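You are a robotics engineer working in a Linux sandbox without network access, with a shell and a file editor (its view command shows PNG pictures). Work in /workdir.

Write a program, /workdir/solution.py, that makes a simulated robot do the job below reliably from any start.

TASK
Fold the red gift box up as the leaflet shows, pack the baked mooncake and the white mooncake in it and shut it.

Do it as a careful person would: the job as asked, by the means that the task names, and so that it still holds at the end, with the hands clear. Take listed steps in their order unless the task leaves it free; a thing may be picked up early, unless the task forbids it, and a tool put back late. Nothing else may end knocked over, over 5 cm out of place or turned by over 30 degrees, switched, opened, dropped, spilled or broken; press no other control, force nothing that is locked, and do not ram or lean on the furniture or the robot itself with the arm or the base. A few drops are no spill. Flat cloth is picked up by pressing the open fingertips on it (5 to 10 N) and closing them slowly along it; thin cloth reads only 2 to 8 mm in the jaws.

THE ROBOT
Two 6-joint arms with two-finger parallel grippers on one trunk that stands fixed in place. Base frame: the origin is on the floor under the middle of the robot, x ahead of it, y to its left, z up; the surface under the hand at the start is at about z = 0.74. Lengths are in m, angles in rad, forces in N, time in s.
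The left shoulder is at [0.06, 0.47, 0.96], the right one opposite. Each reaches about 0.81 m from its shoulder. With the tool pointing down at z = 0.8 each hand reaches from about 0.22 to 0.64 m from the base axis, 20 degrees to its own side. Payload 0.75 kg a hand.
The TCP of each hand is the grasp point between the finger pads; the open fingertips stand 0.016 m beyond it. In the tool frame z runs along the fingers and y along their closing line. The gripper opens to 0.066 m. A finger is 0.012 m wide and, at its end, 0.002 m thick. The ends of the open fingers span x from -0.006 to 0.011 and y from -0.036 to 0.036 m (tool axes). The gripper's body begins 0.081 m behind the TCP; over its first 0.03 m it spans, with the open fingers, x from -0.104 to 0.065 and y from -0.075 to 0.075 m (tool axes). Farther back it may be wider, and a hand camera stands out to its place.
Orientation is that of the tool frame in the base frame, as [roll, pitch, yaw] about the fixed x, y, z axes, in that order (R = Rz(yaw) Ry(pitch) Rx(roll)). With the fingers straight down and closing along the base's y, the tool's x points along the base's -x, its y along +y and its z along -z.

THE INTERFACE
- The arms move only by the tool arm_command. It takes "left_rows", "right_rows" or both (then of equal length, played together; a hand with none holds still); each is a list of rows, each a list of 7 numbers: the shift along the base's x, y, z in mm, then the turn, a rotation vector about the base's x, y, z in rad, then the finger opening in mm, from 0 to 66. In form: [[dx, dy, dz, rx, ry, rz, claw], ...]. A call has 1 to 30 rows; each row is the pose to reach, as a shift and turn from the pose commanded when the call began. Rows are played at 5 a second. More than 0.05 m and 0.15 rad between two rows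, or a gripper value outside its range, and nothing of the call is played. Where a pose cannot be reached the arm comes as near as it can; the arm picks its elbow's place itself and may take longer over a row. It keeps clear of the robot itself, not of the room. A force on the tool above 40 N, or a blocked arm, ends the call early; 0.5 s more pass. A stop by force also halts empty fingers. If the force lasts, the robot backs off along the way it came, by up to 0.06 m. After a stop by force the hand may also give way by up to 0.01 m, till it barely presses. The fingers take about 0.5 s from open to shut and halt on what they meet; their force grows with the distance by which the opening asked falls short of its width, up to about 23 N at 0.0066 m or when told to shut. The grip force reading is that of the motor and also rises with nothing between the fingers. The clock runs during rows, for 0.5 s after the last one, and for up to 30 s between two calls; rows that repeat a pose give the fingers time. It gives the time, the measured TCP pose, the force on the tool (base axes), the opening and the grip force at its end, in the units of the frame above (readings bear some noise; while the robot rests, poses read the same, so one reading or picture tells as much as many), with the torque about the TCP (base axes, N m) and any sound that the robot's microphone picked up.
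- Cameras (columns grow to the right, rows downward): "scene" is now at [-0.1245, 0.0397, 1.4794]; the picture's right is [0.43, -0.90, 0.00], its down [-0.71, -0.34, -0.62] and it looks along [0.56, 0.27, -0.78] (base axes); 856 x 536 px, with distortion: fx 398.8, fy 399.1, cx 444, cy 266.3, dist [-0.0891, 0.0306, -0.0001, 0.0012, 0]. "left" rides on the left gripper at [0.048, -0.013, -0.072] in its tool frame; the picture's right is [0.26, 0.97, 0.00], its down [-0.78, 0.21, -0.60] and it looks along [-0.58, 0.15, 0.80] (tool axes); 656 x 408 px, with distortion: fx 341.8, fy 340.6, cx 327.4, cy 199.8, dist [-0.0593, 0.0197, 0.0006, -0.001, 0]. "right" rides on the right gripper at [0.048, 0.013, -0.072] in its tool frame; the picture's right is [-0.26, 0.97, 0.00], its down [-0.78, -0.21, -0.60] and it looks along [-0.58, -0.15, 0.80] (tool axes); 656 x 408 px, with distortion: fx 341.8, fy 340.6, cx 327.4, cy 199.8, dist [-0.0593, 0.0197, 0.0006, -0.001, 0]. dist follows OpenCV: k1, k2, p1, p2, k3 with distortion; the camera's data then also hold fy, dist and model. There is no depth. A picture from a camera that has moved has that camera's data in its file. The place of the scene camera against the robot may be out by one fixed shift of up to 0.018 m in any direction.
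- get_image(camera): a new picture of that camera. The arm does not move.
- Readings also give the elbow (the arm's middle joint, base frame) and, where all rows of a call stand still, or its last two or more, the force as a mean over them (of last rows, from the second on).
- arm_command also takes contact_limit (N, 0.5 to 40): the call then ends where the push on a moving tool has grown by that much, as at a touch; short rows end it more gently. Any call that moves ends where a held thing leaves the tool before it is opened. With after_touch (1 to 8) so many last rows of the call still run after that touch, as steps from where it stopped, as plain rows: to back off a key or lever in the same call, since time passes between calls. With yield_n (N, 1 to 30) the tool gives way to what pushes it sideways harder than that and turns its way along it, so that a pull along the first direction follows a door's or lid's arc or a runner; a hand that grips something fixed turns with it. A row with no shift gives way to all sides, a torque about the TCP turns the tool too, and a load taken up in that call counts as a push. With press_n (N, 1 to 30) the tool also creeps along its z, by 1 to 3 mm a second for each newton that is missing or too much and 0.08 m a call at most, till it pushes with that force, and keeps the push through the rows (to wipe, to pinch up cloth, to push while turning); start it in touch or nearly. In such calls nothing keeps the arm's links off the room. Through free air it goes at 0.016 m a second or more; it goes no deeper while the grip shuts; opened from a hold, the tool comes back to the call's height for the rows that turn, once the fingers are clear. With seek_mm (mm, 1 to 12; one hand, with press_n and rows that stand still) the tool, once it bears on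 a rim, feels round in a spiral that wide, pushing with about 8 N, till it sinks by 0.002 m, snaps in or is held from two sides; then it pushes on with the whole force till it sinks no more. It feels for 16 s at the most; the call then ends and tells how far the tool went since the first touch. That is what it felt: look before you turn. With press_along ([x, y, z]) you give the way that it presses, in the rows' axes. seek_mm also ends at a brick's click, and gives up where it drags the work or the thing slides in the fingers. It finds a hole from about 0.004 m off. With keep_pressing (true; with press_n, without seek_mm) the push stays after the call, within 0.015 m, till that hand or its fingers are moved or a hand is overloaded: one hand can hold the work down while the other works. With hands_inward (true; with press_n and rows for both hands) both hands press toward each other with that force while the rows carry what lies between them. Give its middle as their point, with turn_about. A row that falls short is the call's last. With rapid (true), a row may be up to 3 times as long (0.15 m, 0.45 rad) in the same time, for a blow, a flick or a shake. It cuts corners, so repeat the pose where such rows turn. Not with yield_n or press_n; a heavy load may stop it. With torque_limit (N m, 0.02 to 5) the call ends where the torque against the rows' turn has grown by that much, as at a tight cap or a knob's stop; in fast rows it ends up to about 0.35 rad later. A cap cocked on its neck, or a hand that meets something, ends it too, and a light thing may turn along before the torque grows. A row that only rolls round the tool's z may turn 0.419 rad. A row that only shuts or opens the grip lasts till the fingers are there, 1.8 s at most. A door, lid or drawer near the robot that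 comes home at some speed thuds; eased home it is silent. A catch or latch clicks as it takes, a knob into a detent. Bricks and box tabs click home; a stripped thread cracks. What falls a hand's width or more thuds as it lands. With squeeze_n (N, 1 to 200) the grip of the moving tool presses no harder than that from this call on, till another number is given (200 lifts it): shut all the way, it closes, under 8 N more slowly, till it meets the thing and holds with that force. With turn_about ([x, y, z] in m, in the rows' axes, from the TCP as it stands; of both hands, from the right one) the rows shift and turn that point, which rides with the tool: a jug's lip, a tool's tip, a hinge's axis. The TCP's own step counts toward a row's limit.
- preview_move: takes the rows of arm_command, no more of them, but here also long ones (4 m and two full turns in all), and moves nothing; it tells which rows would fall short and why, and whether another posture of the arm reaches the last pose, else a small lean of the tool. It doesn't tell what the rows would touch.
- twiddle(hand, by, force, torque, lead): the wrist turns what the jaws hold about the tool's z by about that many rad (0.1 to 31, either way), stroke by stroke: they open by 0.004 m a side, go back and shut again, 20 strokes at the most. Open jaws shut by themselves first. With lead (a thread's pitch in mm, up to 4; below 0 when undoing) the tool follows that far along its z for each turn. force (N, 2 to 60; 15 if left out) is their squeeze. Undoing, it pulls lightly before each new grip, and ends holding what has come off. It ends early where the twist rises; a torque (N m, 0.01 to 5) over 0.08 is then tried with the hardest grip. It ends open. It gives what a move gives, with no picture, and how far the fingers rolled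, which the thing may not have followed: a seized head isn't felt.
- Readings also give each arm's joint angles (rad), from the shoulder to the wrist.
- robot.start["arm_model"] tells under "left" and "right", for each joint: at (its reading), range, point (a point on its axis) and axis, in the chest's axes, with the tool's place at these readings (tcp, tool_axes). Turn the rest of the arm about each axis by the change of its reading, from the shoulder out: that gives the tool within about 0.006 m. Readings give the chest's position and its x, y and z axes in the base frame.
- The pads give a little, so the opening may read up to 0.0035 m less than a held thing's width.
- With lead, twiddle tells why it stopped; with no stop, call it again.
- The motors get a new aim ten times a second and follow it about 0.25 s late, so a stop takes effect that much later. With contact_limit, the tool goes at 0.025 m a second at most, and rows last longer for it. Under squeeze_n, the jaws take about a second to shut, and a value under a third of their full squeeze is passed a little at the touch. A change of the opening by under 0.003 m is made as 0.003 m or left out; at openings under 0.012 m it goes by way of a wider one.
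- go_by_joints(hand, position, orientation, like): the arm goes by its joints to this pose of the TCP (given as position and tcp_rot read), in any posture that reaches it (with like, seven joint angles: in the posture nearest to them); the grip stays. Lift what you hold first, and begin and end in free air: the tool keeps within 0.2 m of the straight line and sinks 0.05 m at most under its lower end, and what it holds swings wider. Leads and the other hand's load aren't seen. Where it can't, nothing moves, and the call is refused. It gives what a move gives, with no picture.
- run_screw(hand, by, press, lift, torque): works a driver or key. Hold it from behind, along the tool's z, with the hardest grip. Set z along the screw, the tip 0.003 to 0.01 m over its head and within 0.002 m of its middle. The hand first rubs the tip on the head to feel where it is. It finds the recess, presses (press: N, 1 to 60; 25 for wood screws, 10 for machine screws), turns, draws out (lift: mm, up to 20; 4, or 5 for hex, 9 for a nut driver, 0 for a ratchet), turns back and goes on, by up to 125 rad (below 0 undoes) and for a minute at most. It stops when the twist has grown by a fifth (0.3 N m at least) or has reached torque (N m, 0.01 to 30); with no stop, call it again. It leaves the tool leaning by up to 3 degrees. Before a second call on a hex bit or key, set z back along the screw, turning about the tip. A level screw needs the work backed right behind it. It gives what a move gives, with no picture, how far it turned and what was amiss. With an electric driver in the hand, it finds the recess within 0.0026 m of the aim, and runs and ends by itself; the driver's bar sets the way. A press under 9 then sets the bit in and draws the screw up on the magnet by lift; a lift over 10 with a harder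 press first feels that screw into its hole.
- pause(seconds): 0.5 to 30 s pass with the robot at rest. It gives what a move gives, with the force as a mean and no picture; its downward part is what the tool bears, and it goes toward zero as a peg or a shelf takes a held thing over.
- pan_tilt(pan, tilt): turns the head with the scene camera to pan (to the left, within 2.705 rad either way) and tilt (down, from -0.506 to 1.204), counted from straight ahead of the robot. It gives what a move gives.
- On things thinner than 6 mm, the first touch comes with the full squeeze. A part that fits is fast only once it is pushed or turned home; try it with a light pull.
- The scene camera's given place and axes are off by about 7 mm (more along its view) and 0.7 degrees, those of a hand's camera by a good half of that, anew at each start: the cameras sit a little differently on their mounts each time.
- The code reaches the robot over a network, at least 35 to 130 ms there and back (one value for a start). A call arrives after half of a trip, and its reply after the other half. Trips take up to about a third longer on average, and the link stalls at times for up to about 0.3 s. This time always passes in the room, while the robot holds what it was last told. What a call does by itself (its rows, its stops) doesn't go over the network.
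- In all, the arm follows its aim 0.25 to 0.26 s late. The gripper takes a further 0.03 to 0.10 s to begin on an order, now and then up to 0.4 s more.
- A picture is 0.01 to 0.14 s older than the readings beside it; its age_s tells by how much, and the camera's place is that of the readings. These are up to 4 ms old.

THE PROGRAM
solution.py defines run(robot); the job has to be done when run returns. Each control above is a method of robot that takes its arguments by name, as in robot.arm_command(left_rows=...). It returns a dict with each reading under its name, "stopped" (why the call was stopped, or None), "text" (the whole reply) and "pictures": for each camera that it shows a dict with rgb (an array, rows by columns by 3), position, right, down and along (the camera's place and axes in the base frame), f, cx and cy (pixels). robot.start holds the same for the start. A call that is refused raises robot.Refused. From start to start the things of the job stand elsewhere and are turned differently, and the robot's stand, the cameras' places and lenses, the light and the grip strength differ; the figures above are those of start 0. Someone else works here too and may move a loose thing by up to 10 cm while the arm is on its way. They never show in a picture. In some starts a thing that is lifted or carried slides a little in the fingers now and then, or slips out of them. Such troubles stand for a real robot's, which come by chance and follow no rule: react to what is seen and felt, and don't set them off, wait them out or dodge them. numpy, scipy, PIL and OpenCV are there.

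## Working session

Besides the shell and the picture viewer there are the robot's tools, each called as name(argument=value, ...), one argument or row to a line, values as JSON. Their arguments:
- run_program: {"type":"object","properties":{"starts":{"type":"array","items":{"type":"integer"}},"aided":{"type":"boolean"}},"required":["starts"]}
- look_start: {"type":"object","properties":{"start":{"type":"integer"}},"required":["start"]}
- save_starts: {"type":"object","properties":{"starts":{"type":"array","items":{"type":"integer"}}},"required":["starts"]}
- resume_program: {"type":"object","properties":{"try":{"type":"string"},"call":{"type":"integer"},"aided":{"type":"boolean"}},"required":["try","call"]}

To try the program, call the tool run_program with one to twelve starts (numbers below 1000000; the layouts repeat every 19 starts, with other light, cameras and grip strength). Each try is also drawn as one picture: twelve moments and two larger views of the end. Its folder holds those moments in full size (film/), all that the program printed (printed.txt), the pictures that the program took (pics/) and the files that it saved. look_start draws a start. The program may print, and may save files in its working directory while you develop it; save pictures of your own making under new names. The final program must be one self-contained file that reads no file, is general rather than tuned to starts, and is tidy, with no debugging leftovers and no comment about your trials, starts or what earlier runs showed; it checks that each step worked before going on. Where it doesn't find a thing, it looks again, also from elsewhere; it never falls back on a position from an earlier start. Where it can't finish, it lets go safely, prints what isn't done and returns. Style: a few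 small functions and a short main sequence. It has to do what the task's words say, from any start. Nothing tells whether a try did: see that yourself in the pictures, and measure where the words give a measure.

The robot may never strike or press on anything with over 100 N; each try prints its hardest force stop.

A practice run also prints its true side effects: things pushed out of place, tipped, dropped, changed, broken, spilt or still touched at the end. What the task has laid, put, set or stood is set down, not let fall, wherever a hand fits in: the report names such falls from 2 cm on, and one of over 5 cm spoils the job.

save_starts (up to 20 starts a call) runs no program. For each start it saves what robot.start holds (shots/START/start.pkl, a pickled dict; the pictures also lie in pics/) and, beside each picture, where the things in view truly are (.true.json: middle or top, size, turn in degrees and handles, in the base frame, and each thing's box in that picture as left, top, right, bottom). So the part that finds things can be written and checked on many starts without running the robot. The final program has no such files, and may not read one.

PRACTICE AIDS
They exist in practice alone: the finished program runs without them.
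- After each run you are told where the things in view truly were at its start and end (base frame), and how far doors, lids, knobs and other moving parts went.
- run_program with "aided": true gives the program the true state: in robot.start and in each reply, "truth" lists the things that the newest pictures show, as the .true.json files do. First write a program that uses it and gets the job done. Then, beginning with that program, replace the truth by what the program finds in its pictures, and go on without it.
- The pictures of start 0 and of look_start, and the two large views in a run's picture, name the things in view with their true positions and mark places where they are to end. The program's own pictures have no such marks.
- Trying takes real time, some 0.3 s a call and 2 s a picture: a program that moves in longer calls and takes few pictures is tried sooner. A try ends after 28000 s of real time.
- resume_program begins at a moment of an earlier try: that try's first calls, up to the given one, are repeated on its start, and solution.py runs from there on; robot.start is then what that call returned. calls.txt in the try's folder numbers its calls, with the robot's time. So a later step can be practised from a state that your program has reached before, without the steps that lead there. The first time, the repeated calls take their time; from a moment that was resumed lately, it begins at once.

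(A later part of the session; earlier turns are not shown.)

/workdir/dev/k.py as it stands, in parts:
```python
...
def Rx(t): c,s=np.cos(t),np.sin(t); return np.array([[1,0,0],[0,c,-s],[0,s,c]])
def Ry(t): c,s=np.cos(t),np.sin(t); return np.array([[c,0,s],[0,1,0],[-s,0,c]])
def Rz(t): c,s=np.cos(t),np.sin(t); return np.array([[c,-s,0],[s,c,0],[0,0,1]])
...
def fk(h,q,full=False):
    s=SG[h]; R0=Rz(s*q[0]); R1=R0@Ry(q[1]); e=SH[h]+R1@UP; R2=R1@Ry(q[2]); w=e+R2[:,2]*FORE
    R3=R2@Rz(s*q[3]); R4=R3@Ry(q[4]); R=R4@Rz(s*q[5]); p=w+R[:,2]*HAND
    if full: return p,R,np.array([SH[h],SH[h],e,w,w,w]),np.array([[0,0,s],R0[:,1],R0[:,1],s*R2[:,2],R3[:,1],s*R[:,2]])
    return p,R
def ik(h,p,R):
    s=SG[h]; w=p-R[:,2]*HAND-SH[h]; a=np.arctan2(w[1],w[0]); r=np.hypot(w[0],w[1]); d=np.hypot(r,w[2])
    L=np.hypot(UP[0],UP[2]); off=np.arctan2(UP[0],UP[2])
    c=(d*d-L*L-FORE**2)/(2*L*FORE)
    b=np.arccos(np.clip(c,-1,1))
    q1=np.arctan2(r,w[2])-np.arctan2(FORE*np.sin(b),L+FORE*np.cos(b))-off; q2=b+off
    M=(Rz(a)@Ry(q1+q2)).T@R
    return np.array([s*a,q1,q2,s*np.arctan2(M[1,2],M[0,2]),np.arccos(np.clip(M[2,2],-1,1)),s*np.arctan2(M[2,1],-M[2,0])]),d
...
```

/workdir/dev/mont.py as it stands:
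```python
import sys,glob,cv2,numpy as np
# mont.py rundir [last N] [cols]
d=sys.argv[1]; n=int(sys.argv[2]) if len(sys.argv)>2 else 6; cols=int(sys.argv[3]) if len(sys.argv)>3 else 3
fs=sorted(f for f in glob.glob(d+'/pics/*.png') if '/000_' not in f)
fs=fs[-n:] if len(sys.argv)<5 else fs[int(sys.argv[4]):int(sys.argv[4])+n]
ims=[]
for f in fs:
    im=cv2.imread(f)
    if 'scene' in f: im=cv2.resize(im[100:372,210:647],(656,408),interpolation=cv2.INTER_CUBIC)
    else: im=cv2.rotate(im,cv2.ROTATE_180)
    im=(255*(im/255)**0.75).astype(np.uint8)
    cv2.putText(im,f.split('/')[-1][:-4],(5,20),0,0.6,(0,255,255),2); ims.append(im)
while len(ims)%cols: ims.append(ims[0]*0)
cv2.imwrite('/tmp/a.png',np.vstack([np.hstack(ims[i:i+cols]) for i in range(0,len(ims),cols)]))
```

View /tmp/a.png

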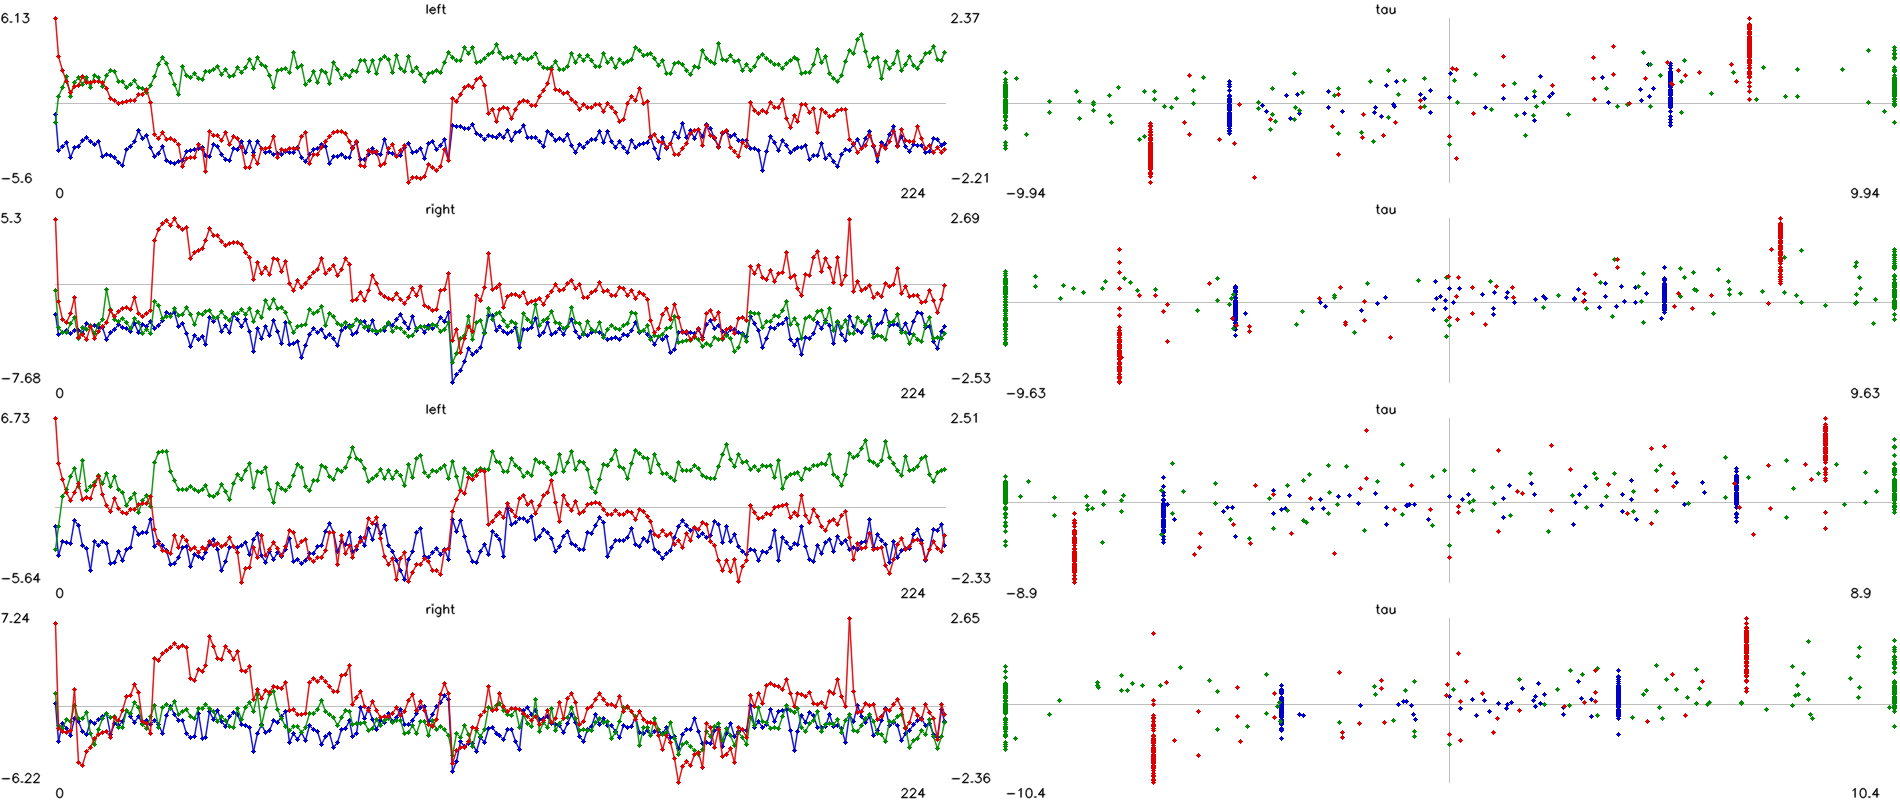

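```bash
cd /workdir; cat > dev/base2.py <<'EOF'
import pickle
np.set_printoptions(precision=4,suppress=True,linewidth=200)
def Rm(rpy): return Rot.from_euler('xyz', rpy).as_matrix()
D=np.diag([-1.,1,-1]); rad=np.radians
LOG=[]
PLAY=np.array([4.8,9.7,7.0,0,0,0])*1e-3
def tipv(s,g): return np.array([0.004,s*g/2000,0.016])
def angles(o):
    t={x['name'].replace('red gift box','').strip():x for x in o.get('truth',[])}
    s=' '.join(f"{''.join(w[0] for w in k.split()) if k!='lid' else 'LID'}={v['now']:.0f}" for k,v in sorted(t.items()) if 'now' in v and abs(v['now'])>0.6)
    if '' in t: s+=f" box {t['']['centre']} {t['']['yaw']} t{t['']['tilt']}"
    return s
class A:
    def __init__(s, robot):
        s.r=robot; s.last=robot.start; H=('left','right')
        s.cp={h:np.array(robot.start[h+'_position']) for h in H}
        s.cR={h:Rm(robot.start[h+'_tcp_rot']) for h in H}
        s.p=dict(s.cp); s.R=dict(s.cR); s.lead={h:np.zeros(6) for h in H}; s.off={h:np.zeros(3) for h in H}
        s.g={h:round(robot.start[h+'_finger_gap']*1000) for h in H}
    def tip(s,h,side=0): return np.array(s.last[h+'_position'])+Rm(s.last[h+'_tcp_rot'])@tipv(side,s.g[h])
    def ctip(s,h,side=0): return s.p[h]+s.R[h]@tipv(side,s.g[h])
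    def go(s,h,p=None,R=None,g=None,side=0,step=0.03,learn=False,**k):
        R=s.R[h] if R is None else R; g=s.g[h] if g is None else g
        t0=s.ctip(h,side); tp=t0 if p is None else np.array(p,float)
        d=tp-t0; rv=Rot.from_matrix(R@s.R[h].T).as_rotvec()
        n=int(min(30,max(2,np.ceil(np.linalg.norm(d)/step),np.ceil(np.linalg.norm(rv)/0.12))))
        q0=ik(h,s.p[h],s.R[h])[0]; rows=[]
        for i in range(1,n+1):
            Ri=Rot.from_rotvec(rv*i/n).as_matrix()@s.R[h]; gi=s.g[h]+(g-s.g[h])*i/n; pi=t0+d*i/n-Ri@tipv(side,gi)
            q,reach=ik(h,pi,Ri)
            if reach>0.595: print('REACH',reach)
            s.lead[h]=np.clip(s.lead[h]+(q-q0)*10,-PLAY,PLAY); q0=q
            cp,cR=fk(h,q+s.lead[h]); cp=cp+s.off[h]
            rows.append([float(x) for x in (*((cp-s.cp[h])*1000),*Rot.from_matrix(cR@s.cR[h].T).as_rotvec(),gi)])
        o=s.r.arm_command(**{h+'_rows':rows},**k)
        s.cp[h]=cp; s.cR[h]=cR; s.p[h]=pi; s.R[h]=R; s.g[h]=g; s.last=o
        e=s.tip(h,side)-tp
        if learn: s.off[h]=s.off[h]-e
        if o['stopped'] and 'measured' in o['stopped']:
            s.p[h]=s.cp[h]=np.array(o[h+'_position']); s.R[h]=s.cR[h]=Rm(o[h+'_tcp_rot'])
        print(h[0],np.round(s.tip(h,side)*1000,1),'err',np.round(e*1000,1),'F',o[h+'_wrist_force'],'gap',o[h+'_finger_gap'],(o['stopped'] or '')[:80], [l for l in o['text'].split('\n') if l.split(':')[0] not in o] or '','|',angles(o))
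        return o
    def pic(s,c,name=None):
        o=s.r.get_image(camera=c)
        if name: pickle.dump((o['pictures'][c],{k:v for k,v in s.last.items() if k!='pictures'},o.get('truth')),open(name+'.pkl','wb'))
        return o
EOF
cat > dev/e2.py <<'EOF'
def run(robot):
    a=A(robot)
    B=Rz(rad(-73.65)); c=np.array([0.4216,0.168,0.74]); P=lambda x,y,z:c+B@np.array([x,y,z])/1000
    RL=B@Ry(rad(-35))@Rz(np.pi)@D
    RL=Rx(rad(-35))@Rz(rad(-73.65))@D
    a.go('left',P(-30,0,80),RL,0,learn=True)
    a.go('left',P(-30,0,25),learn=True)
    a.go('left',P(-30,0,-4),step=0.005)
    RR=Rz(rad(16.35))@Rx(rad(30))@D
    a.go('right',P(150,0,100),RR,0,learn=True)
    a.go('right',P(150,0,20),learn=True)
    a.go('right',P(150,0,-4),step=0.004)
    a.go('right',P(126,0,-4),step=0.003)
    a.pic('right')
    for x,z in ((125,4),(123,12),(118,20),(108,28),(95,33)):
        a.go('right',P(x,0,z),step=0.003)
    a.pic('scene')
    for x,z in ((100,33),(90,33),(80,35),(70,35),(60,33),(50,30)):
        a.go('right',P(x,0,z),step=0.005)
        a.go('right',P(125,0,z+5),step=0.01)
    a.pic('scene')
    for i in range(3): print(angles(robot.pause(seconds=5)))
EOF
cat dev/k.py dev/base2.py dev/e2.py > solution.py
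```

```text
(no output)
```

run_program(
  starts=[15],
  aided=true,
)

```text
start 15: the program ran to its end; ended at 64 s after 30 calls; force stops 0; side effects: gift box is still touched; picture: runs/009_start15/film.png
truly, at the start (base frame, m): red gift box middle [0.422, 0.168, 0.741], turned -74.0 degrees; baked mooncake middle [0.483, -0.116, 0.755], turned 177.0 degrees; red gift box inside top [0.423, 0.168, 0.743], turned -74.0 degrees; white mooncake middle [0.385, -0.075, 0.755], turned 59.0 degrees; red gift box right front ear middle [0.377, 0.043, 0.741], turned to -0.0 degrees (shut 90.0, open 0.0); red gift box left side middle [0.391, 0.271, 0.741], turned to -0.0 degrees (shut 90.0, open 0.0); red gift box left front ear middle [0.317, 0.249, 0.741], turned to -0.0 degrees (shut 90.0, open 0.0); red gift box left back ear middle [0.465, 0.292, 0.741], turned to 0.0 degrees (shut 90.0, open 0.0); red gift box right side middle [0.452, 0.065, 0.741], turned to -0.0 degrees (shut 90.0, open 0.0); red gift box front wall middle [0.347, 0.146, 0.741], turned to -0.0 degrees (shut 90.0, open 0.0); red gift box back wall middle [0.496, 0.19, 0.741], turned to -0.0 degrees (shut 90.0, open 0.0); red gift box wall top middle [0.32, 0.138, 0.741], turned to -0.0 degrees (shut 90.0, open 0.0); red gift box left lid wing middle [0.54, 0.301, 0.741], turned to 0.0 degrees (shut 90.0, open 0.0); red gift box inner wall middle [0.292, 0.13, 0.741], turned to -0.0 degrees (shut 90.0, open 0.0); red gift box right back ear middle [0.525, 0.087, 0.741], turned to 0.0 degrees (shut 90.0, open 0.0); red gift box lid middle [0.565, 0.21, 0.741], turned to -0.0 degrees (shut 90.0, open 0.0)
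truly, at the end (base frame, m): red gift box middle [0.425, 0.165, 0.741], turned -74.0 degrees; baked mooncake middle [0.483, -0.116, 0.755], turned 177.0 degrees; red gift box inside top [0.426, 0.166, 0.743], turned -74.0 degrees; white mooncake middle [0.385, -0.075, 0.755], turned 59.0 degrees; red gift box right side middle [0.455, 0.062, 0.741], turned to 0.0 degrees (shut 90.0, open 0.0); red gift box back wall middle [0.499, 0.187, 0.741], turned to 0.0 degrees (shut 90.0, open 0.0); red gift box left side middle [0.394, 0.268, 0.741], turned to 0.0 degrees (shut 90.0, open 0.0); red gift box right front ear middle [0.38, 0.041, 0.742], turned to 0.0 degrees (shut 90.0, open 0.0); red gift box front wall middle [0.35, 0.143, 0.741], turned to -0.0 degrees (shut 90.0, open 0.0); red gift box right back ear middle [0.528, 0.084, 0.742], turned to 0.0 degrees (shut 90.0, open 0.0); red gift box left back ear middle [0.468, 0.289, 0.741], turned to 0.0 degrees (shut 90.0, open 0.0); red gift box left front ear middle [0.32, 0.246, 0.742], turned to -0.0 degrees (shut 90.0, open 0.0); red gift box wall top middle [0.323, 0.135, 0.742], turned to -0.0 degrees (shut 90.0, open 0.0); red gift box lid middle [0.568, 0.207, 0.742], turned to -0.0 degrees (shut 90.0, open 0.0); red gift box inner wall middle [0.295, 0.127, 0.741], turned to -0.0 degrees (shut 90.0, open 0.0); red gift box left lid wing middle [0.543, 0.299, 0.741], turned to 0.0 degrees (shut 90.0, open 0.0)
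truly, parts that move: red gift box right front ear turns from 90 (shut) to 0 (open) degrees: -0 at the start, -0 to -0 on the way, 0 at the end; red gift box left side turns from 90 (shut) to 0 (open) degrees: -0 at the start, -0 to -0 on the way, 0 at the end; red gift box left front ear turns from 90 (shut) to 0 (open) degrees: -0 at the start, -0 to -0 on the way, -0 at the end; red gift box left back ear turns from 90 (shut) to 0 (open) degrees: 0 at the start, 0 to 0 on the way, 0 at the end; red gift box right side turns from 90 (shut) to 0 (open) degrees: -0 at the start, -0 to -0 on the way, 0 at the end; red gift box front wall turns from 90 (shut) to 0 (open) degrees: -0 at the start, -0 to -0 on the way, -0 at the end; red gift box back wall turns from 90 (shut) to 0 (open) degrees: -0 at the start, -0 to -0 on the way, 0 at the end; red gift box wall top turns from 90 (shut) to 0 (open) degrees: -0 at the start, -0 to -0 on the way, -0 at the end
19599033751
REACH 0.5988065470844096
r [455.8  40.5 775.5] err [-1.  -7.6 -4.5] F [11.5, 12.4, -4.0] gap 0.0   |  box [0.424, 0.166, 0.741] -74.0 t0
REACH 0.6009397129953226
REACH 0.6031004539790692
REACH 0.6052884747256707
REACH 0.6075034804779391
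REACH 0.6097451771527197
REACH 0.6120132714576577
REACH 0.6143074710035022
REACH 0.6166274844119779
REACH 0.6189730214192541
REACH 0.6213437929750548
REACH 0.6237395113374544
REACH 0.626159890163412
r [426.3  79.7 776.3] err [-15.  -21.1   1.3] F [2.0, 0.9, 1.0] gap 0.0   |  box [0.424, 0.165, 0.741] -74.0 t0
REACH 0.6213437929750548
REACH 0.6166274844119778
REACH 0.6120132714576577
REACH 0.6075034804779391
REACH 0.6031004539790692
REACH 0.5988065470844096
r [456.7  39.2 776.3] err [-0.1 -8.8 -3.7] F [11.8, 11.4, -3.2] gap 0.0   |  box [0.424, 0.165, 0.741] -74.0 t0
REACH 0.6009667651091226
REACH 0.6031554003282996
REACH 0.6053721445272795
REACH 0.6076166900594663
REACH 0.6098887299770209
REACH 0.6121879581566786
REACH 0.6145140694207101
REACH 0.6168667596530528
REACH 0.6192457259106525
REACH 0.621650666530056
REACH 0.6240812812293063
REACH 0.6265372712052014
REACH 0.6290183392259766
REACH 0.6315241897194829
r [417.6  83.6 764.3] err [-20.8 -26.8  -8.7] F [6.5, 5.4, -1.8] gap 0.0   |  box [0.424, 0.165, 0.741] -74.0 t0
REACH 0.6265369312755001
REACH 0.6216491934291779
REACH 0.6168633418496589
REACH 0.6121817660895051
REACH 0.6076068764709279
REACH 0.6031411006761224
REACH 0.5987868800354651
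r [455.6  39.  771.9] err [-1.2 -9.  -6.1] F [11.0, 11.3, -2.7] gap 0.0   |  box [0.424, 0.165, 0.741] -74.0 t0
REACH 0.600969794261069
REACH 0.6031816516094276
REACH 0.605422134857045
REACH 0.6076909273832769
REACH 0.6099877133070242
REACH 0.6123121776182615
REACH 0.6146640063044221
REACH 0.617042886471668
REACH 0.6194485064610884
REACH 0.621880555959871
REACH 0.6243387261075061
REACH 0.6268227095970826
REACH 0.6293322007717496
REACH 0.6318668957164151
REACH 0.6344264923447666
REACH 0.6370106904816976
r [414.   89.3 772.8] err [-21.7 -30.7   2.8] F [-5.4, -7.1, 2.1] gap 0.0   |  box [0.424, 0.165, 0.741] -74.0 t0
REACH 0.6318682602534301
REACH 0.6268244884682024
REACH 0.6218817756383851
REACH 0.617042550314707
REACH 0.6123092661609857
REACH 0.6076843987254668
REACH 0.6031704419001808
REACH 0.5987699040614737
r [454.9  40.  771.3] err [-1.9 -8.1 -3.7] F [12.6, 11.5, -3.8] gap 0.0   |  box [0.424, 0.165, 0.741] -74.0 t0
 box [0.424, 0.165, 0.741] -74.0 t0
 box [0.424, 0.165, 0.741] -74.0 t0
 box [0.425, 0.165, 0.741] -74.0 t0
```

```bash
cd /workdir; d=$(ls -d runs/* | tail -1); head -14 $d/printed.txt; python3 dev/mont.py $d
```

```text
l [407.  198.3 817.8] err [-6.2  1.5 -2.2] F [-4.5, 0.8, 1.9] gap 0.0   |  box [0.422, 0.168, 0.741] -74.0 t0
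l [412.  199.3 764.9] err [-1.2  2.6 -0.1] F [-4.6, 2.2, 2.2] gap 0.0   |  box [0.422, 0.168, 0.741] -74.0 t0
l [417.  197.  739.2] err [3.8 0.3 3.2] F [-4.8, 2.9, 6.1] gap 0.0   |  box [0.422, 0.167, 0.741] -74.0 t0
r [462.7  19.5 832.7] err [-1.1 -4.6 -7.3] F [-9.2, -8.9, 0.2] gap 0.0   |  box [0.423, 0.167, 0.741] -74.0 t0
r [464.8  22.2 757.1] err [ 1.  -1.9 -2.9] F [-6.2, -5.4, 2.0] gap 0.0   |  box [0.423, 0.167, 0.741] -74.0 t0
r [467.4  25.6 744.5] err [3.5 1.6 8.5] F [1.3, 0.6, 1.5] gap 0.0   |  box [0.423, 0.166, 0.741] -74.0 t0
REACH 0.5958061592927513
REACH 0.5970126714207505
REACH 0.5982286372658241
REACH 0.5994539992986377
r [461.3  34.5 740.5] err [  4.2 -12.6   4.5] F [-7.8, -9.0, 2.8] gap 0.0   |  box [0.423, 0.166, 0.741] -74.0 t0
REACH 0.5994486871935583
REACH 0.5994554231345931
REACH 0.5994742067156118
```

View /tmp/a.png

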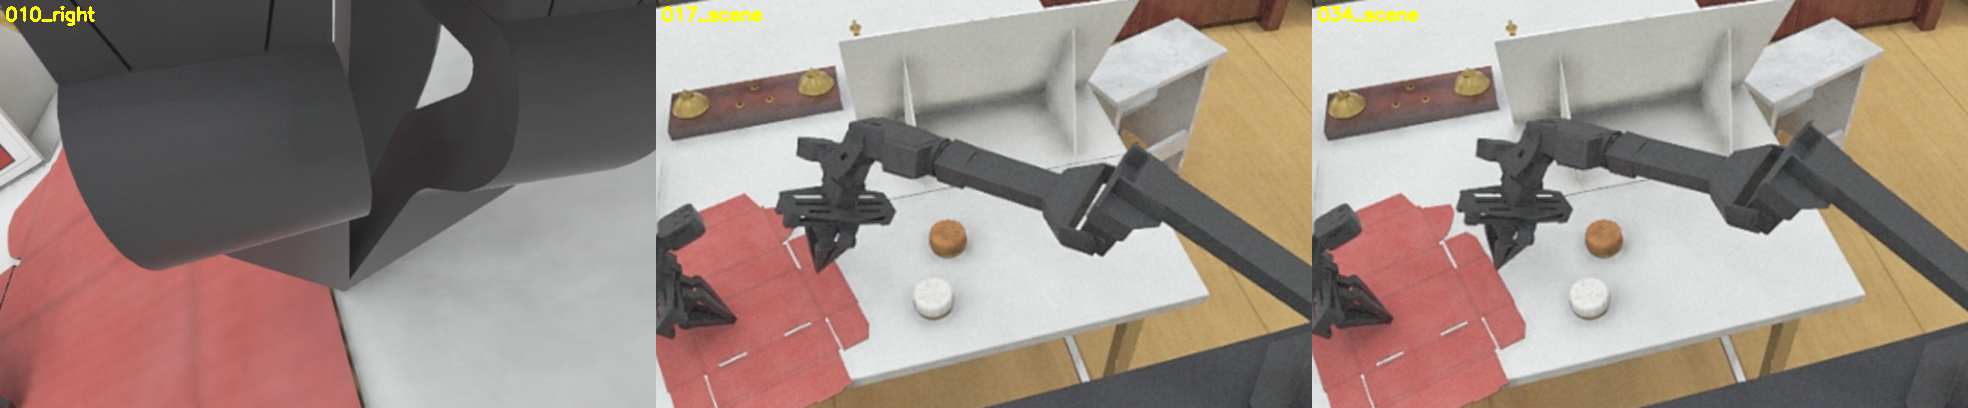

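```bash
cd /workdir; cat > dev/e2.py <<'EOF'
def run(robot):
    a=A(robot)
    B=Rz(rad(-73.65)); c=np.array([0.4216,0.168,0.74]); P=lambda x,y,z:c+B@np.array([x,y,z])/1000
    RR=Rz(rad(57))@Ry(rad(-45))@D
    a.go('right',P(65,-20,80),RR,0,learn=True)
    a.go('right',P(65,-20,25),learn=True)
    a.go('right',P(65,-20,-7),step=0.005)
    RL=Rz(rad(16.35))@Rx(rad(-32))@D
    a.go('left',P(-150,0,100),RL,0,learn=True)
    a.go('left',P(-150,0,20),learn=True)
    a.go('left',P(-150,0,-3),step=0.004)
    a.go('left',P(-126,0,-3),step=0.003)
    a.pic('left')
    for x,z in ((125,4),(123,12),(118,20),(108,28),(95,33)):
        a.go('left',P(-x,0,z),step=0.003)
    a.pic('scene')
    for x,z in ((100,33),(90,33),(80,35),(70,35),(60,33),(50,30)):
        a.go('left',P(-x,0,z),step=0.005)
        a.go('left',P(-125,0,z+5),step=0.01)
    a.pic('scene')
    for i in range(3): print(angles(robot.pause(seconds=5)))
EOF
cat dev/k.py dev/base2.py dev/e2.py > solution.py
```

```text
(no output)
```

run_program(
  starts=[15],
  aided=true,
)

```text
start 15: the program ran to its end; ended at 64 s after 30 calls; force stops 0; side effects: gift box is still touched; picture: runs/010_start15/film.png
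truly, at the start (base frame, m): red gift box middle [0.422, 0.168, 0.741], turned -74.0 degrees; baked mooncake middle [0.483, -0.116, 0.755], turned 177.0 degrees; red gift box inside top [0.423, 0.168, 0.743], turned -74.0 degrees; white mooncake middle [0.385, -0.075, 0.755], turned 59.0 degrees; red gift box right front ear middle [0.377, 0.043, 0.741], turned to -0.0 degrees (shut 90.0, open 0.0); red gift box left side middle [0.391, 0.271, 0.741], turned to -0.0 degrees (shut 90.0, open 0.0); red gift box left front ear middle [0.317, 0.249, 0.741], turned to -0.0 degrees (shut 90.0, open 0.0); red gift box left back ear middle [0.465, 0.292, 0.741], turned to 0.0 degrees (shut 90.0, open 0.0); red gift box right side middle [0.452, 0.065, 0.741], turned to -0.0 degrees (shut 90.0, open 0.0); red gift box front wall middle [0.347, 0.146, 0.741], turned to -0.0 degrees (shut 90.0, open 0.0); red gift box back wall middle [0.496, 0.19, 0.741], turned to -0.0 degrees (shut 90.0, open 0.0); red gift box wall top middle [0.32, 0.138, 0.741], turned to -0.0 degrees (shut 90.0, open 0.0); red gift box left lid wing middle [0.54, 0.301, 0.741], turned to 0.0 degrees (shut 90.0, open 0.0); red gift box inner wall middle [0.292, 0.13, 0.741], turned to -0.0 degrees (shut 90.0, open 0.0); red gift box right back ear middle [0.525, 0.087, 0.741], turned to 0.0 degrees (shut 90.0, open 0.0); red gift box lid middle [0.565, 0.21, 0.741], turned to -0.0 degrees (shut 90.0, open 0.0)
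truly, at the end (base frame, m): red gift box middle [0.428, 0.159, 0.741], turned -75.0 degrees; baked mooncake middle [0.483, -0.116, 0.755], turned 177.0 degrees; red gift box inside top [0.43, 0.159, 0.743], turned -75.0 degrees; white mooncake middle [0.385, -0.075, 0.755], turned 59.0 degrees; red gift box left side middle [0.401, 0.262, 0.741], turned to 0.0 degrees (shut 90.0, open 0.0); red gift box right side middle [0.456, 0.055, 0.742], turned to 0.0 degrees (shut 90.0, open 0.0); red gift box front wall middle [0.353, 0.139, 0.741], turned to 0.0 degrees (shut 90.0, open 0.0); red gift box right front ear middle [0.381, 0.035, 0.742], turned to 0.0 degrees (shut 90.0, open 0.0); red gift box left front ear middle [0.326, 0.242, 0.742], turned to 0.1 degrees (shut 90.0, open 0.0); red gift box left back ear middle [0.475, 0.282, 0.742], turned to 0.1 degrees (shut 90.0, open 0.0); red gift box wall top middle [0.326, 0.132, 0.742], turned to -0.0 degrees (shut 90.0, open 0.0); red gift box back wall middle [0.503, 0.179, 0.741], turned to 0.0 degrees (shut 90.0, open 0.0); red gift box right back ear middle [0.53, 0.075, 0.742], turned to 0.0 degrees (shut 90.0, open 0.0); red gift box inner wall middle [0.298, 0.124, 0.742], turned to -0.0 degrees (shut 90.0, open 0.0); red gift box left lid wing middle [0.55, 0.289, 0.742], turned to -0.0 degrees (shut 90.0, open 0.0); red gift box lid middle [0.572, 0.197, 0.742], turned to -0.0 degrees (shut 90.0, open 0.0)
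truly, parts that move: red gift box right front ear turns from 90 (shut) to 0 (open) degrees: -0 at the start, -0 to -0 on the way, 0 at the end; red gift box left side turns from 90 (shut) to 0 (open) degrees: -0 at the start, -0 to -0 on the way, 0 at the end; red gift box left front ear turns from 90 (shut) to 0 (open) degrees: -0 at the start, -0 to 0.1 on the way, 0.1 at the end; red gift box left back ear turns from 90 (shut) to 0 (open) degrees: 0 at the start, 0 to 0.1 on the way, 0.1 at the end; red gift box right side turns from 90 (shut) to 0 (open) degrees: -0 at the start, -0 to -0 on the way, 0 at the end; red gift box front wall turns from 90 (shut) to 0 (open) degrees: -0 at the start, -0 to -0 on the way, 0 at the end; red gift box back wall turns from 90 (shut) to 0 (open) degrees: -0 at the start, -0 to -0 on the way, 0 at the end; red gift box wall top turns from 90 (shut) to 0 (open) degrees: -0 at the start, -0 to -0 on the way, -0 at the end
] F [-5.8, -7.3, 7.7] gap 0.0   |  box [0.424, 0.172, 0.741] -74.0 t0
l [375.6 312.6 843.1] err [-3.8  0.6  3.1] F [0.5, -1.0, 3.5] gap 0.0   |  box [0.424, 0.172, 0.741] -74.0 t0
l [380.7 311.2 760.5] err [ 1.3 -0.7  0.5] F [-2.3, 0.3, 2.4] gap 0.0   |  box [0.424, 0.172, 0.741] -74.0 t0
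l [379.1 311.9 736. ] err [-0.3 -0.  -1. ] F [-1.8, -0.5, 4.2] gap 0.0   |  box [0.424, 0.172, 0.741] -74.0 t0
l [387.5 296.3 736. ] err [ 1.4  7.4 -1. ] F [-4.4, 5.7, 6.2] gap 0.0   |  box [0.428, 0.16, 0.741] -75.0 t0
l [385.8 289.9 742. ] err [-0.6  1.9 -2. ] F [3.2, -1.5, -4.5] gap 0.0   |  box [0.428, 0.159, 0.741] -75.0 t0
l [384.3 287.2 748.7] err [-2.6  1.2 -3.3] F [-2.0, 0.7, -3.0] gap 0.0   |  box [0.428, 0.159, 0.741] -75.0 t0
l [387.  283.9 756.4] err [-1.3  2.7 -3.6] F [-2.0, 1.9, -4.4] gap 0.0   |  box [0.428, 0.159, 0.741] -75.0 t0
l [390.2 273.4 764.7] err [-1.   1.8 -3.3] F [-1.6, 1.9, -4.0] gap 0.0   |  box [0.428, 0.159, 0.741] -75.0 t0
l [392.6 261.7 769.7] err [-2.3  2.6 -3.3] F [-0.1, 1.1, -3.6] gap 0.0   |  box [0.428, 0.159, 0.741] -75.0 t0
l [391.8 264.2 770.2] err [-1.6  0.2 -2.8] F [4.9, -2.1, -4.8] gap 0.0   |  box [0.428, 0.159, 0.741] -75.0 t0
l [385.9 289.3 775.8] err [-0.5  1.4 -2.2] F [4.6, -2.0, -4.6] gap 0.0   |  box [0.428, 0.159, 0.741] -75.0 t0
l [393.9 257.  769.2] err [-2.4  2.6 -3.8] F [-3.7, 2.8, 2.8] gap 0.0   |  box [0.428, 0.159, 0.741] -75.0 t0
l [386.  289.  776.5] err [-0.5  1.  -1.5] F [5.1, -2.4, -4.3] gap 0.0   |  box [0.428, 0.159, 0.741] -75.0 t0
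l [396.8 247.9 771.8] err [-2.3  3.1 -3.2] F [-4.3, 2.7, 1.8] gap 0.0   |  box [0.428, 0.159, 0.741] -75.0 t0
l [385.5 289.9 777.4] err [-0.9  1.9 -2.6] F [4.8, -2.0, -2.1] gap 0.0   |  box [0.428, 0.159, 0.741] -75.0 t0
l [398.9 237.2 770.8] err [-3.   2.  -4.2] F [-4.4, 1.3, 1.8] gap 0.0   |  box [0.428, 0.159, 0.741] -75.0 t0
l [386.  288.5 777.9] err [-0.4  0.5 -2.1] F [4.9, -1.9, -3.4] gap 0.0   |  box [0.428, 0.159, 0.741] -75.0 t0
l [401.3 228.2 768.7] err [-3.4  2.6 -4.3] F [-4.7, 3.9, 1.8] gap 0.0   |  box [0.428, 0.159, 0.741] -75.0 t0
l [386.1 288.7 775.6] err [-0.3  0.8 -2.4] F [5.0, -2.4, -3.1] gap 0.0   |  box [0.428, 0.159, 0.741] -75.0 t0
l [406.  218.3 765. ] err [-1.6  2.3 -5. ] F [-4.8, 2.5, 1.5] gap 0.0   |  box [0.428, 0.159, 0.741] -75.0 t0
l [385.3 286.9 772.8] err [-1.2 -1.1 -2.2] F [4.4, -0.7, -3.1] gap 0.0   |  box [0.428, 0.159, 0.741] -75.0 t0
 box [0.428, 0.159, 0.741] -75.0 t0
 box [0.428, 0.159, 0.741] -75.0 t0
 box [0.428, 0.159, 0.741] -75.0 t0
```

```bash
cd /workdir; d=$(ls -d runs/* | tail -1); head -14 $d/printed.txt; python3 dev/mont.py $d
```

```text
r [418.5  93.9 811.6] err [-2.2 -6.1 -8.4] F [-4.2, -7.0, 2.4] gap 0.0   |  box [0.422, 0.168, 0.741] -74.0 t0
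r [420.3 101.  764.5] err [-0.5  1.  -0.5] F [-3.6, -7.2, 3.1] gap 0.0   |  box [0.422, 0.168, 0.741] -74.0 t0
r [422.7 105.3 745.1] err [ 2.   5.3 12.1] F [-5.8, -7.3, 7.7] gap 0.0   |  box [0.424, 0.172, 0.741] -74.0 t0
l [375.6 312.6 843.1] err [-3.8  0.6  3.1] F [0.5, -1.0, 3.5] gap 0.0   |  box [0.424, 0.172, 0.741] -74.0 t0
l [380.7 311.2 760.5] err [ 1.3 -0.7  0.5] F [-2.3, 0.3, 2.4] gap 0.0   |  box [0.424, 0.172, 0.741] -74.0 t0
l [379.1 311.9 736. ] err [-0.3 -0.  -1. ] F [-1.8, -0.5, 4.2] gap 0.0   |  box [0.424, 0.172, 0.741] -74.0 t0
l [387.5 296.3 736. ] err [ 1.4  7.4 -1. ] F [-4.4, 5.7, 6.2] gap 0.0   |  box [0.428, 0.16, 0.741] -75.0 t0
l [385.8 289.9 742. ] err [-0.6  1.9 -2. ] F [3.2, -1.5, -4.5] gap 0.0   |  box [0.428, 0.159, 0.741] -75.0 t0
l [384.3 287.2 748.7] err [-2.6  1.2 -3.3] F [-2.0, 0.7, -3.0] gap 0.0   |  box [0.428, 0.159, 0.741] -75.0 t0
l [387.  283.9 756.4] err [-1.3  2.7 -3.6] F [-2.0, 1.9, -4.4] gap 0.0   |  box [0.428, 0.159, 0.741] -75.0 t0
l [390.2 273.4 764.7] err [-1.   1.8 -3.3] F [-1.6, 1.9, -4.0] gap 0.0   |  box [0.428, 0.159, 0.741] -75.0 t0
l [392.6 261.7 769.7] err [-2.3  2.6 -3.3] F [-0.1, 1.1, -3.6] gap 0.0   |  box [0.428, 0.159, 0.741] -75.0 t0
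l [391.8 264.2 770.2] err [-1.6  0.2 -2.8] F [4.9, -2.1, -4.8] gap 0.0   |  box [0.428, 0.159, 0.741] -75.0 t0
l [385.9 289.3 775.8] err [-0.5  1.4 -2.2] F [4.6, -2.0, -4.6] gap 0.0   |  box [0.428, 0.159, 0.741] -75.0 t0
```

View /tmp/a.png

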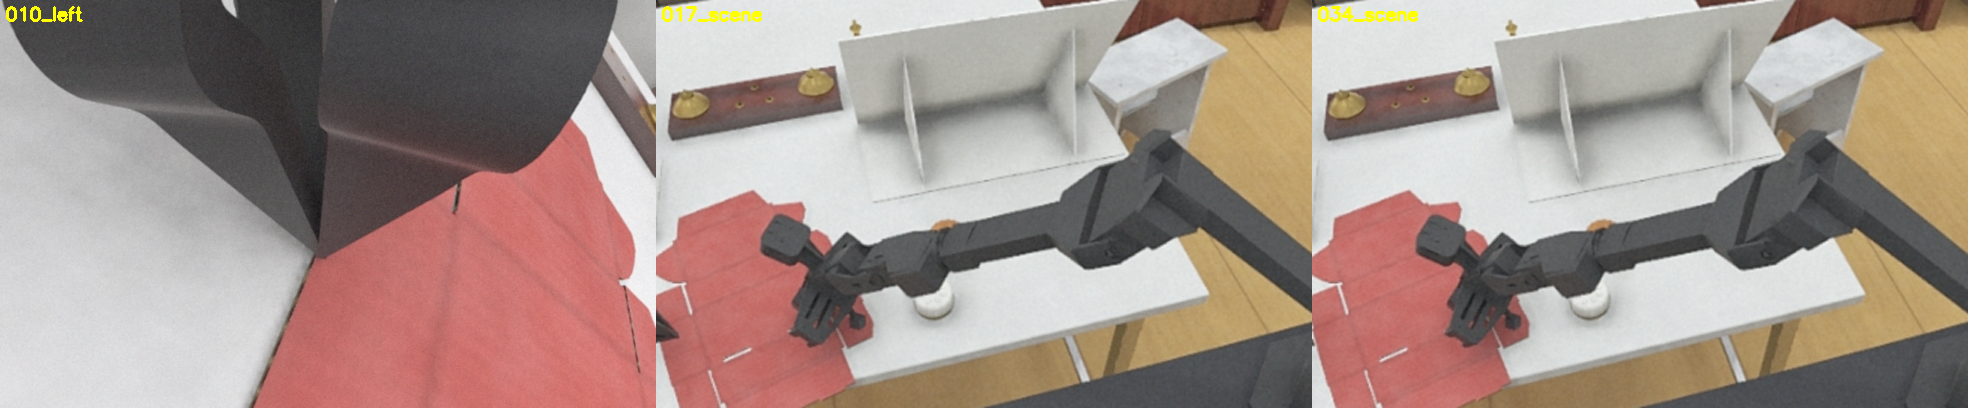

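```bash
cd /workdir; cat > dev/e2.py <<'EOF'
def run(robot):
    a=A(robot)
    B=Rz(rad(-73.65)); c=np.array([0.4216,0.168,0.74]); P=lambda x,y,z:c+B@np.array([x,y,z])/1000
    RR=Rz(rad(57))@Ry(rad(-45))@D
    a.go('right',P(65,-20,80),RR,0,learn=True)
    a.go('right',P(65,-20,25),learn=True)
    a.go('right',P(65,-20,-10),step=0.005)
    RL=Rz(rad(16.35))@Rx(rad(-22))@D
    a.go('left',P(-160,0,100),RL,66,1,learn=True)
    a.go('left',P(-160,0,20),side=1,learn=True)
    a.go('left',P(-160,0,-6),side=1,step=0.004)
    for x in (150,145,140,135): a.go('left',P(-x,0,-6),side=1,step=0.003)
    a.pic('left')
    for x,z in ((132,0),(129,6),(126,12),(120,20),(110,28),(100,33)):
        a.go('left',P(-x,0,z),side=1,step=0.003)
    a.pic('left')
    for x,z in ((100,33),(90,33),(80,35),(70,35),(60,33),(50,30)):
        a.go('left',P(-x,0,z),side=1,step=0.005)
        a.go('left',P(-125,0,z-5),side=1,step=0.01)
    a.pic('left')
    for i in range(3): print(angles(robot.pause(seconds=5)))
EOF
cat dev/k.py dev/base2.py dev/e2.py > solution.py
```

```text
(no output)
```

run_program(
  starts=[15],
  aided=true,
)

```text
start 15: the program ran to its end; ended at 70 s after 34 calls; force stops 4, the hardest at 44 N; side effects: gift box is still touched; picture: runs/011_start15/film.png
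truly, at the start (base frame, m): red gift box middle [0.422, 0.168, 0.741], turned -74.0 degrees; baked mooncake middle [0.483, -0.116, 0.755], turned 177.0 degrees; red gift box inside top [0.423, 0.168, 0.743], turned -74.0 degrees; white mooncake middle [0.385, -0.075, 0.755], turned 59.0 degrees; red gift box right front ear middle [0.377, 0.043, 0.741], turned to -0.0 degrees (shut 90.0, open 0.0); red gift box left side middle [0.391, 0.271, 0.741], turned to -0.0 degrees (shut 90.0, open 0.0); red gift box left front ear middle [0.317, 0.249, 0.741], turned to -0.0 degrees (shut 90.0, open 0.0); red gift box left back ear middle [0.465, 0.292, 0.741], turned to 0.0 degrees (shut 90.0, open 0.0); red gift box right side middle [0.452, 0.065, 0.741], turned to -0.0 degrees (shut 90.0, open 0.0); red gift box front wall middle [0.347, 0.146, 0.741], turned to -0.0 degrees (shut 90.0, open 0.0); red gift box back wall middle [0.496, 0.19, 0.741], turned to -0.0 degrees (shut 90.0, open 0.0); red gift box wall top middle [0.32, 0.138, 0.741], turned to -0.0 degrees (shut 90.0, open 0.0); red gift box left lid wing middle [0.54, 0.301, 0.741], turned to 0.0 degrees (shut 90.0, open 0.0); red gift box inner wall middle [0.292, 0.13, 0.741], turned to -0.0 degrees (shut 90.0, open 0.0); red gift box right back ear middle [0.525, 0.087, 0.741], turned to 0.0 degrees (shut 90.0, open 0.0); red gift box lid middle [0.565, 0.21, 0.741], turned to -0.0 degrees (shut 90.0, open 0.0)
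truly, at the end (base frame, m): red gift box middle [0.426, 0.161, 0.741], turned -72.0 degrees; baked mooncake middle [0.483, -0.116, 0.755], turned 177.0 degrees; red gift box inside top [0.428, 0.161, 0.743], turned -72.0 degrees; white mooncake middle [0.385, -0.075, 0.755], turned 59.0 degrees; red gift box left side middle [0.394, 0.263, 0.741], turned to -0.0 degrees (shut 90.0, open 0.0); red gift box right side middle [0.459, 0.059, 0.742], turned to 0.0 degrees (shut 90.0, open 0.0); red gift box front wall middle [0.353, 0.137, 0.741], turned to -0.0 degrees (shut 90.0, open 0.0); red gift box right front ear middle [0.385, 0.035, 0.742], turned to -0.0 degrees (shut 90.0, open 0.0); red gift box left back ear middle [0.467, 0.286, 0.742], turned to 0.0 degrees (shut 90.0, open 0.0); red gift box wall top middle [0.325, 0.129, 0.741], turned to -0.0 degrees (shut 90.0, open 0.0); red gift box left front ear middle [0.32, 0.239, 0.742], turned to 0.0 degrees (shut 90.0, open 0.0); red gift box right back ear middle [0.532, 0.082, 0.742], turned to 0.0 degrees (shut 90.0, open 0.0); red gift box back wall middle [0.5, 0.184, 0.741], turned to 0.0 degrees (shut 90.0, open 0.0); red gift box inner wall middle [0.298, 0.12, 0.741], turned to -0.0 degrees (shut 90.0, open 0.0); red gift box left lid wing middle [0.542, 0.297, 0.741], turned to 0.0 degrees (shut 90.0, open 0.0); red gift box lid middle [0.569, 0.206, 0.741], turned to -0.0 degrees (shut 90.0, open 0.0)
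truly, parts that move: red gift box right front ear turns from 90 (shut) to 0 (open) degrees: -0 at the start, -0 to -0 on the way, -0 at the end; red gift box left side turns from 90 (shut) to 0 (open) degrees: -0 at the start, -0 to -0 on the way, -0 at the end; red gift box left front ear turns from 90 (shut) to 0 (open) degrees: -0 at the start, -0 to -0 on the way, 0 at the end; red gift box left back ear turns from 90 (shut) to 0 (open) degrees: 0 at the start, 0 to 0 on the way, 0 at the end; red gift box right side turns from 90 (shut) to 0 (open) degrees: -0 at the start, -0 to -0 on the way, 0 at the end; red gift box front wall turns from 90 (shut) to 0 (open) degrees: -0 at the start, -0 to -0 on the way, -0 at the end; red gift box back wall turns from 90 (shut) to 0 (open) degrees: -0 at the start, -0 to -0 on the way, 0 at the end; red gift box wall top turns from 90 (shut) to 0 (open) degrees: -0 at the start, -0 to -0 on the way, -0 at the end
 F [0.7, 0.0, 5.5] gap 0.0658 stopped in row 5 (left hand): the force on the tool passed its limit at 44 N (th  |  box [0.424, 0.171, 0.741] -74.0 t0
l [375.4 321.9 739.2] err [-8.2 24.4  5.2] F [-0.9, 1.5, 4.6] gap 0.0658 stopped in row 6 (left hand): the force on the tool passed its limit at 42 N (th  |  box [0.424, 0.171, 0.741] -74.0 t0
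l [384.7 308.2 739.3] err [ 0.3 13.6 -0.7] F [-14.3, 15.5, 20.0] gap 0.0661   |  box [0.424, 0.171, 0.741] -74.0 t0
l [390.  287.9 743.2] err [ 4.7 -3.9 -2.8] F [-1.5, 1.6, -2.4] gap 0.0661   |  box [0.426, 0.161, 0.742] -72.0 t0
l [390.1 287.2 747.8] err [ 3.9 -1.7 -4.2] F [-1.0, 1.4, -4.2] gap 0.0661   |  box [0.426, 0.161, 0.742] -72.0 t0
l [392.4 280.6 756.8] err [ 4.6 -2.6 -3.2] F [-0.9, 2.6, -4.0] gap 0.0661   |  box [0.426, 0.161, 0.742] -72.0 t0
l [395.9 269.5 763.3] err [ 5.2 -4.  -4.7] F [-1.3, 1.7, -3.7] gap 0.0661   |  box [0.426, 0.161, 0.742] -72.0 t0
l [397.1 261.5 767.6] err [ 3.6 -2.4 -5.4] F [-2.9, 2.2, -0.3] gap 0.0661   |  box [0.426, 0.161, 0.742] -72.0 t0
l [397.3 261.3 767.7] err [ 3.9 -2.6 -5.3] F [-3.3, 2.2, -0.9] gap 0.0661   |  box [0.426, 0.161, 0.742] -72.0 t0
l [391.  282.8 765.3] err [ 4.6 -5.2 -2.7] F [5.3, -3.7, -3.1] gap 0.0661   |  box [0.426, 0.161, 0.742] -72.0 t0
l [399.5 250.9 769.8] err [ 3.3 -3.4 -3.2] F [-4.6, 3.4, 1.8] gap 0.0661   |  box [0.426, 0.161, 0.742] -72.0 t0
l [390.8 284.7 764.4] err [ 4.4 -3.3 -3.6] F [5.3, -2.9, -3.2] gap 0.0661   |  box [0.426, 0.161, 0.742] -72.0 t0
l [403.5 241.5 771.9] err [ 4.4 -3.2 -3.1] F [-5.3, 1.8, 2.3] gap 0.0661   |  box [0.426, 0.161, 0.742] -72.0 t0
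l [389.7 282.3 767.3] err [ 3.3 -5.7 -2.7] F [6.1, -2.4, -2.8] gap 0.0661   |  box [0.426, 0.161, 0.741] -72.0 t0
l [405.3 233.4 769.8] err [ 3.4 -1.8 -5.2] F [-5.0, 3.2, 1.6] gap 0.0661   |  box [0.426, 0.161, 0.741] -72.0 t0
l [390.5 284.1 767.8] err [ 4.1 -3.8 -2.2] F [5.8, -3.2, -3.0] gap 0.0661   |  box [0.426, 0.161, 0.741] -72.0 t0
l [410.2 223.2 769.2] err [ 5.5 -2.4 -3.8] F [-5.1, 3.4, 1.9] gap 0.0661   |  box [0.426, 0.161, 0.741] -72.0 t0
l [390.8 283.7 764.9] err [ 4.3 -4.3 -3.1] F [4.5, -2.9, -3.4] gap 0.0661   |  box [0.426, 0.161, 0.741] -72.0 t0
l [411.6 214.1 765.8] err [ 4.  -1.9 -4.2] F [-5.8, 3.7, 1.1] gap 0.0661   |  box [0.426, 0.161, 0.741] -72.0 t0
l [390.3 282.6 763.1] err [ 3.9 -5.3 -1.9] F [6.0, -2.4, -3.4] gap 0.0661   |  box [0.426, 0.161, 0.741] -72.0 t0
 box [0.426, 0.161, 0.741] -72.0 t0
 box [0.426, 0.161, 0.741] -72.0 t0
 box [0.426, 0.161, 0.741] -72.0 t0
```

```bash
cd /workdir; d=$(ls -d runs/* | tail -1); head -14 $d/printed.txt; python3 dev/mont.py $d
```

```text
r [418.5  93.9 811.6] err [-2.2 -6.1 -8.4] F [-4.2, -7.0, 2.4] gap 0.0   |  box [0.422, 0.168, 0.741] -74.0 t0
r [420.3 101.  764.5] err [-0.5  1.  -0.5] F [-3.6, -7.2, 3.1] gap 0.0   |  box [0.422, 0.168, 0.741] -74.0 t0
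r [423.7 106.4 745.1] err [ 3.   6.4 15.1] F [-4.2, -4.9, 7.4] gap 0.0   |  box [0.424, 0.171, 0.741] -74.0 t0
l [372.6 323.2 841.1] err [-4.   1.6  1.1] F [0.3, -1.1, 3.4] gap 0.0661   |  box [0.424, 0.171, 0.741] -74.0 t0
l [376.1 324.5 758.8] err [-0.4  3.  -1.2] F [1.5, -0.8, 2.0] gap 0.0661   |  box [0.424, 0.171, 0.741] -74.0 t0
l [374.5 323.9 738.8] err [-2.1  2.4  4.8] F [-12.1, 9.5, 25.4] gap 0.0661   |  box [0.424, 0.171, 0.741] -74.0 t0
l [374.3 324.2 739.3] err [-5.  12.2  5.3] F [-0.4, 1.4, 5.6] gap 0.0658 stopped in row 4 (left hand): the force on the tool passed its limit at 41 N (th  |  box [0.424, 0.171, 0.741] -74.0 t0
l [374.5 323.3 739.4] err [-6.3 16.1  5.4] F [-0.8, 1.5, 5.1] gap 0.0658 stopped in row 5 (left hand): the force on the tool passed its limit at 42 N (th  |  box [0.424, 0.171, 0.741] -74.0 t0
l [375.  322.8 739.3] err [-7.2 20.4  5.3] F [0.7, 0.0, 5.5] gap 0.0658 stopped in row 5 (left hand): the force on the tool passed its limit at 44 N (th  |  box [0.424, 0.171, 0.741] -74.0 t0
l [375.4 321.9 739.2] err [-8.2 24.4  5.2] F [-0.9, 1.5, 4.6] gap 0.0658 stopped in row 6 (left hand): the force on the tool passed its limit at 42 N (th  |  box [0.424, 0.171, 0.741] -74.0 t0
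l [384.7 308.2 739.3] err [ 0.3 13.6 -0.7] F [-14.3, 15.5, 20.0] gap 0.0661   |  box [0.424, 0.171, 0.741] -74.0 t0
l [390.  287.9 743.2] err [ 4.7 -3.9 -2.8] F [-1.5, 1.6, -2.4] gap 0.0661   |  box [0.426, 0.161, 0.742] -72.0 t0
l [390.1 287.2 747.8] err [ 3.9 -1.7 -4.2] F [-1.0, 1.4, -4.2] gap 0.0661   |  box [0.426, 0.161, 0.742] -72.0 t0
l [392.4 280.6 756.8] err [ 4.6 -2.6 -3.2] F [-0.9, 2.6, -4.0] gap 0.0661   |  box [0.426, 0.161, 0.742] -72.0 t0
```

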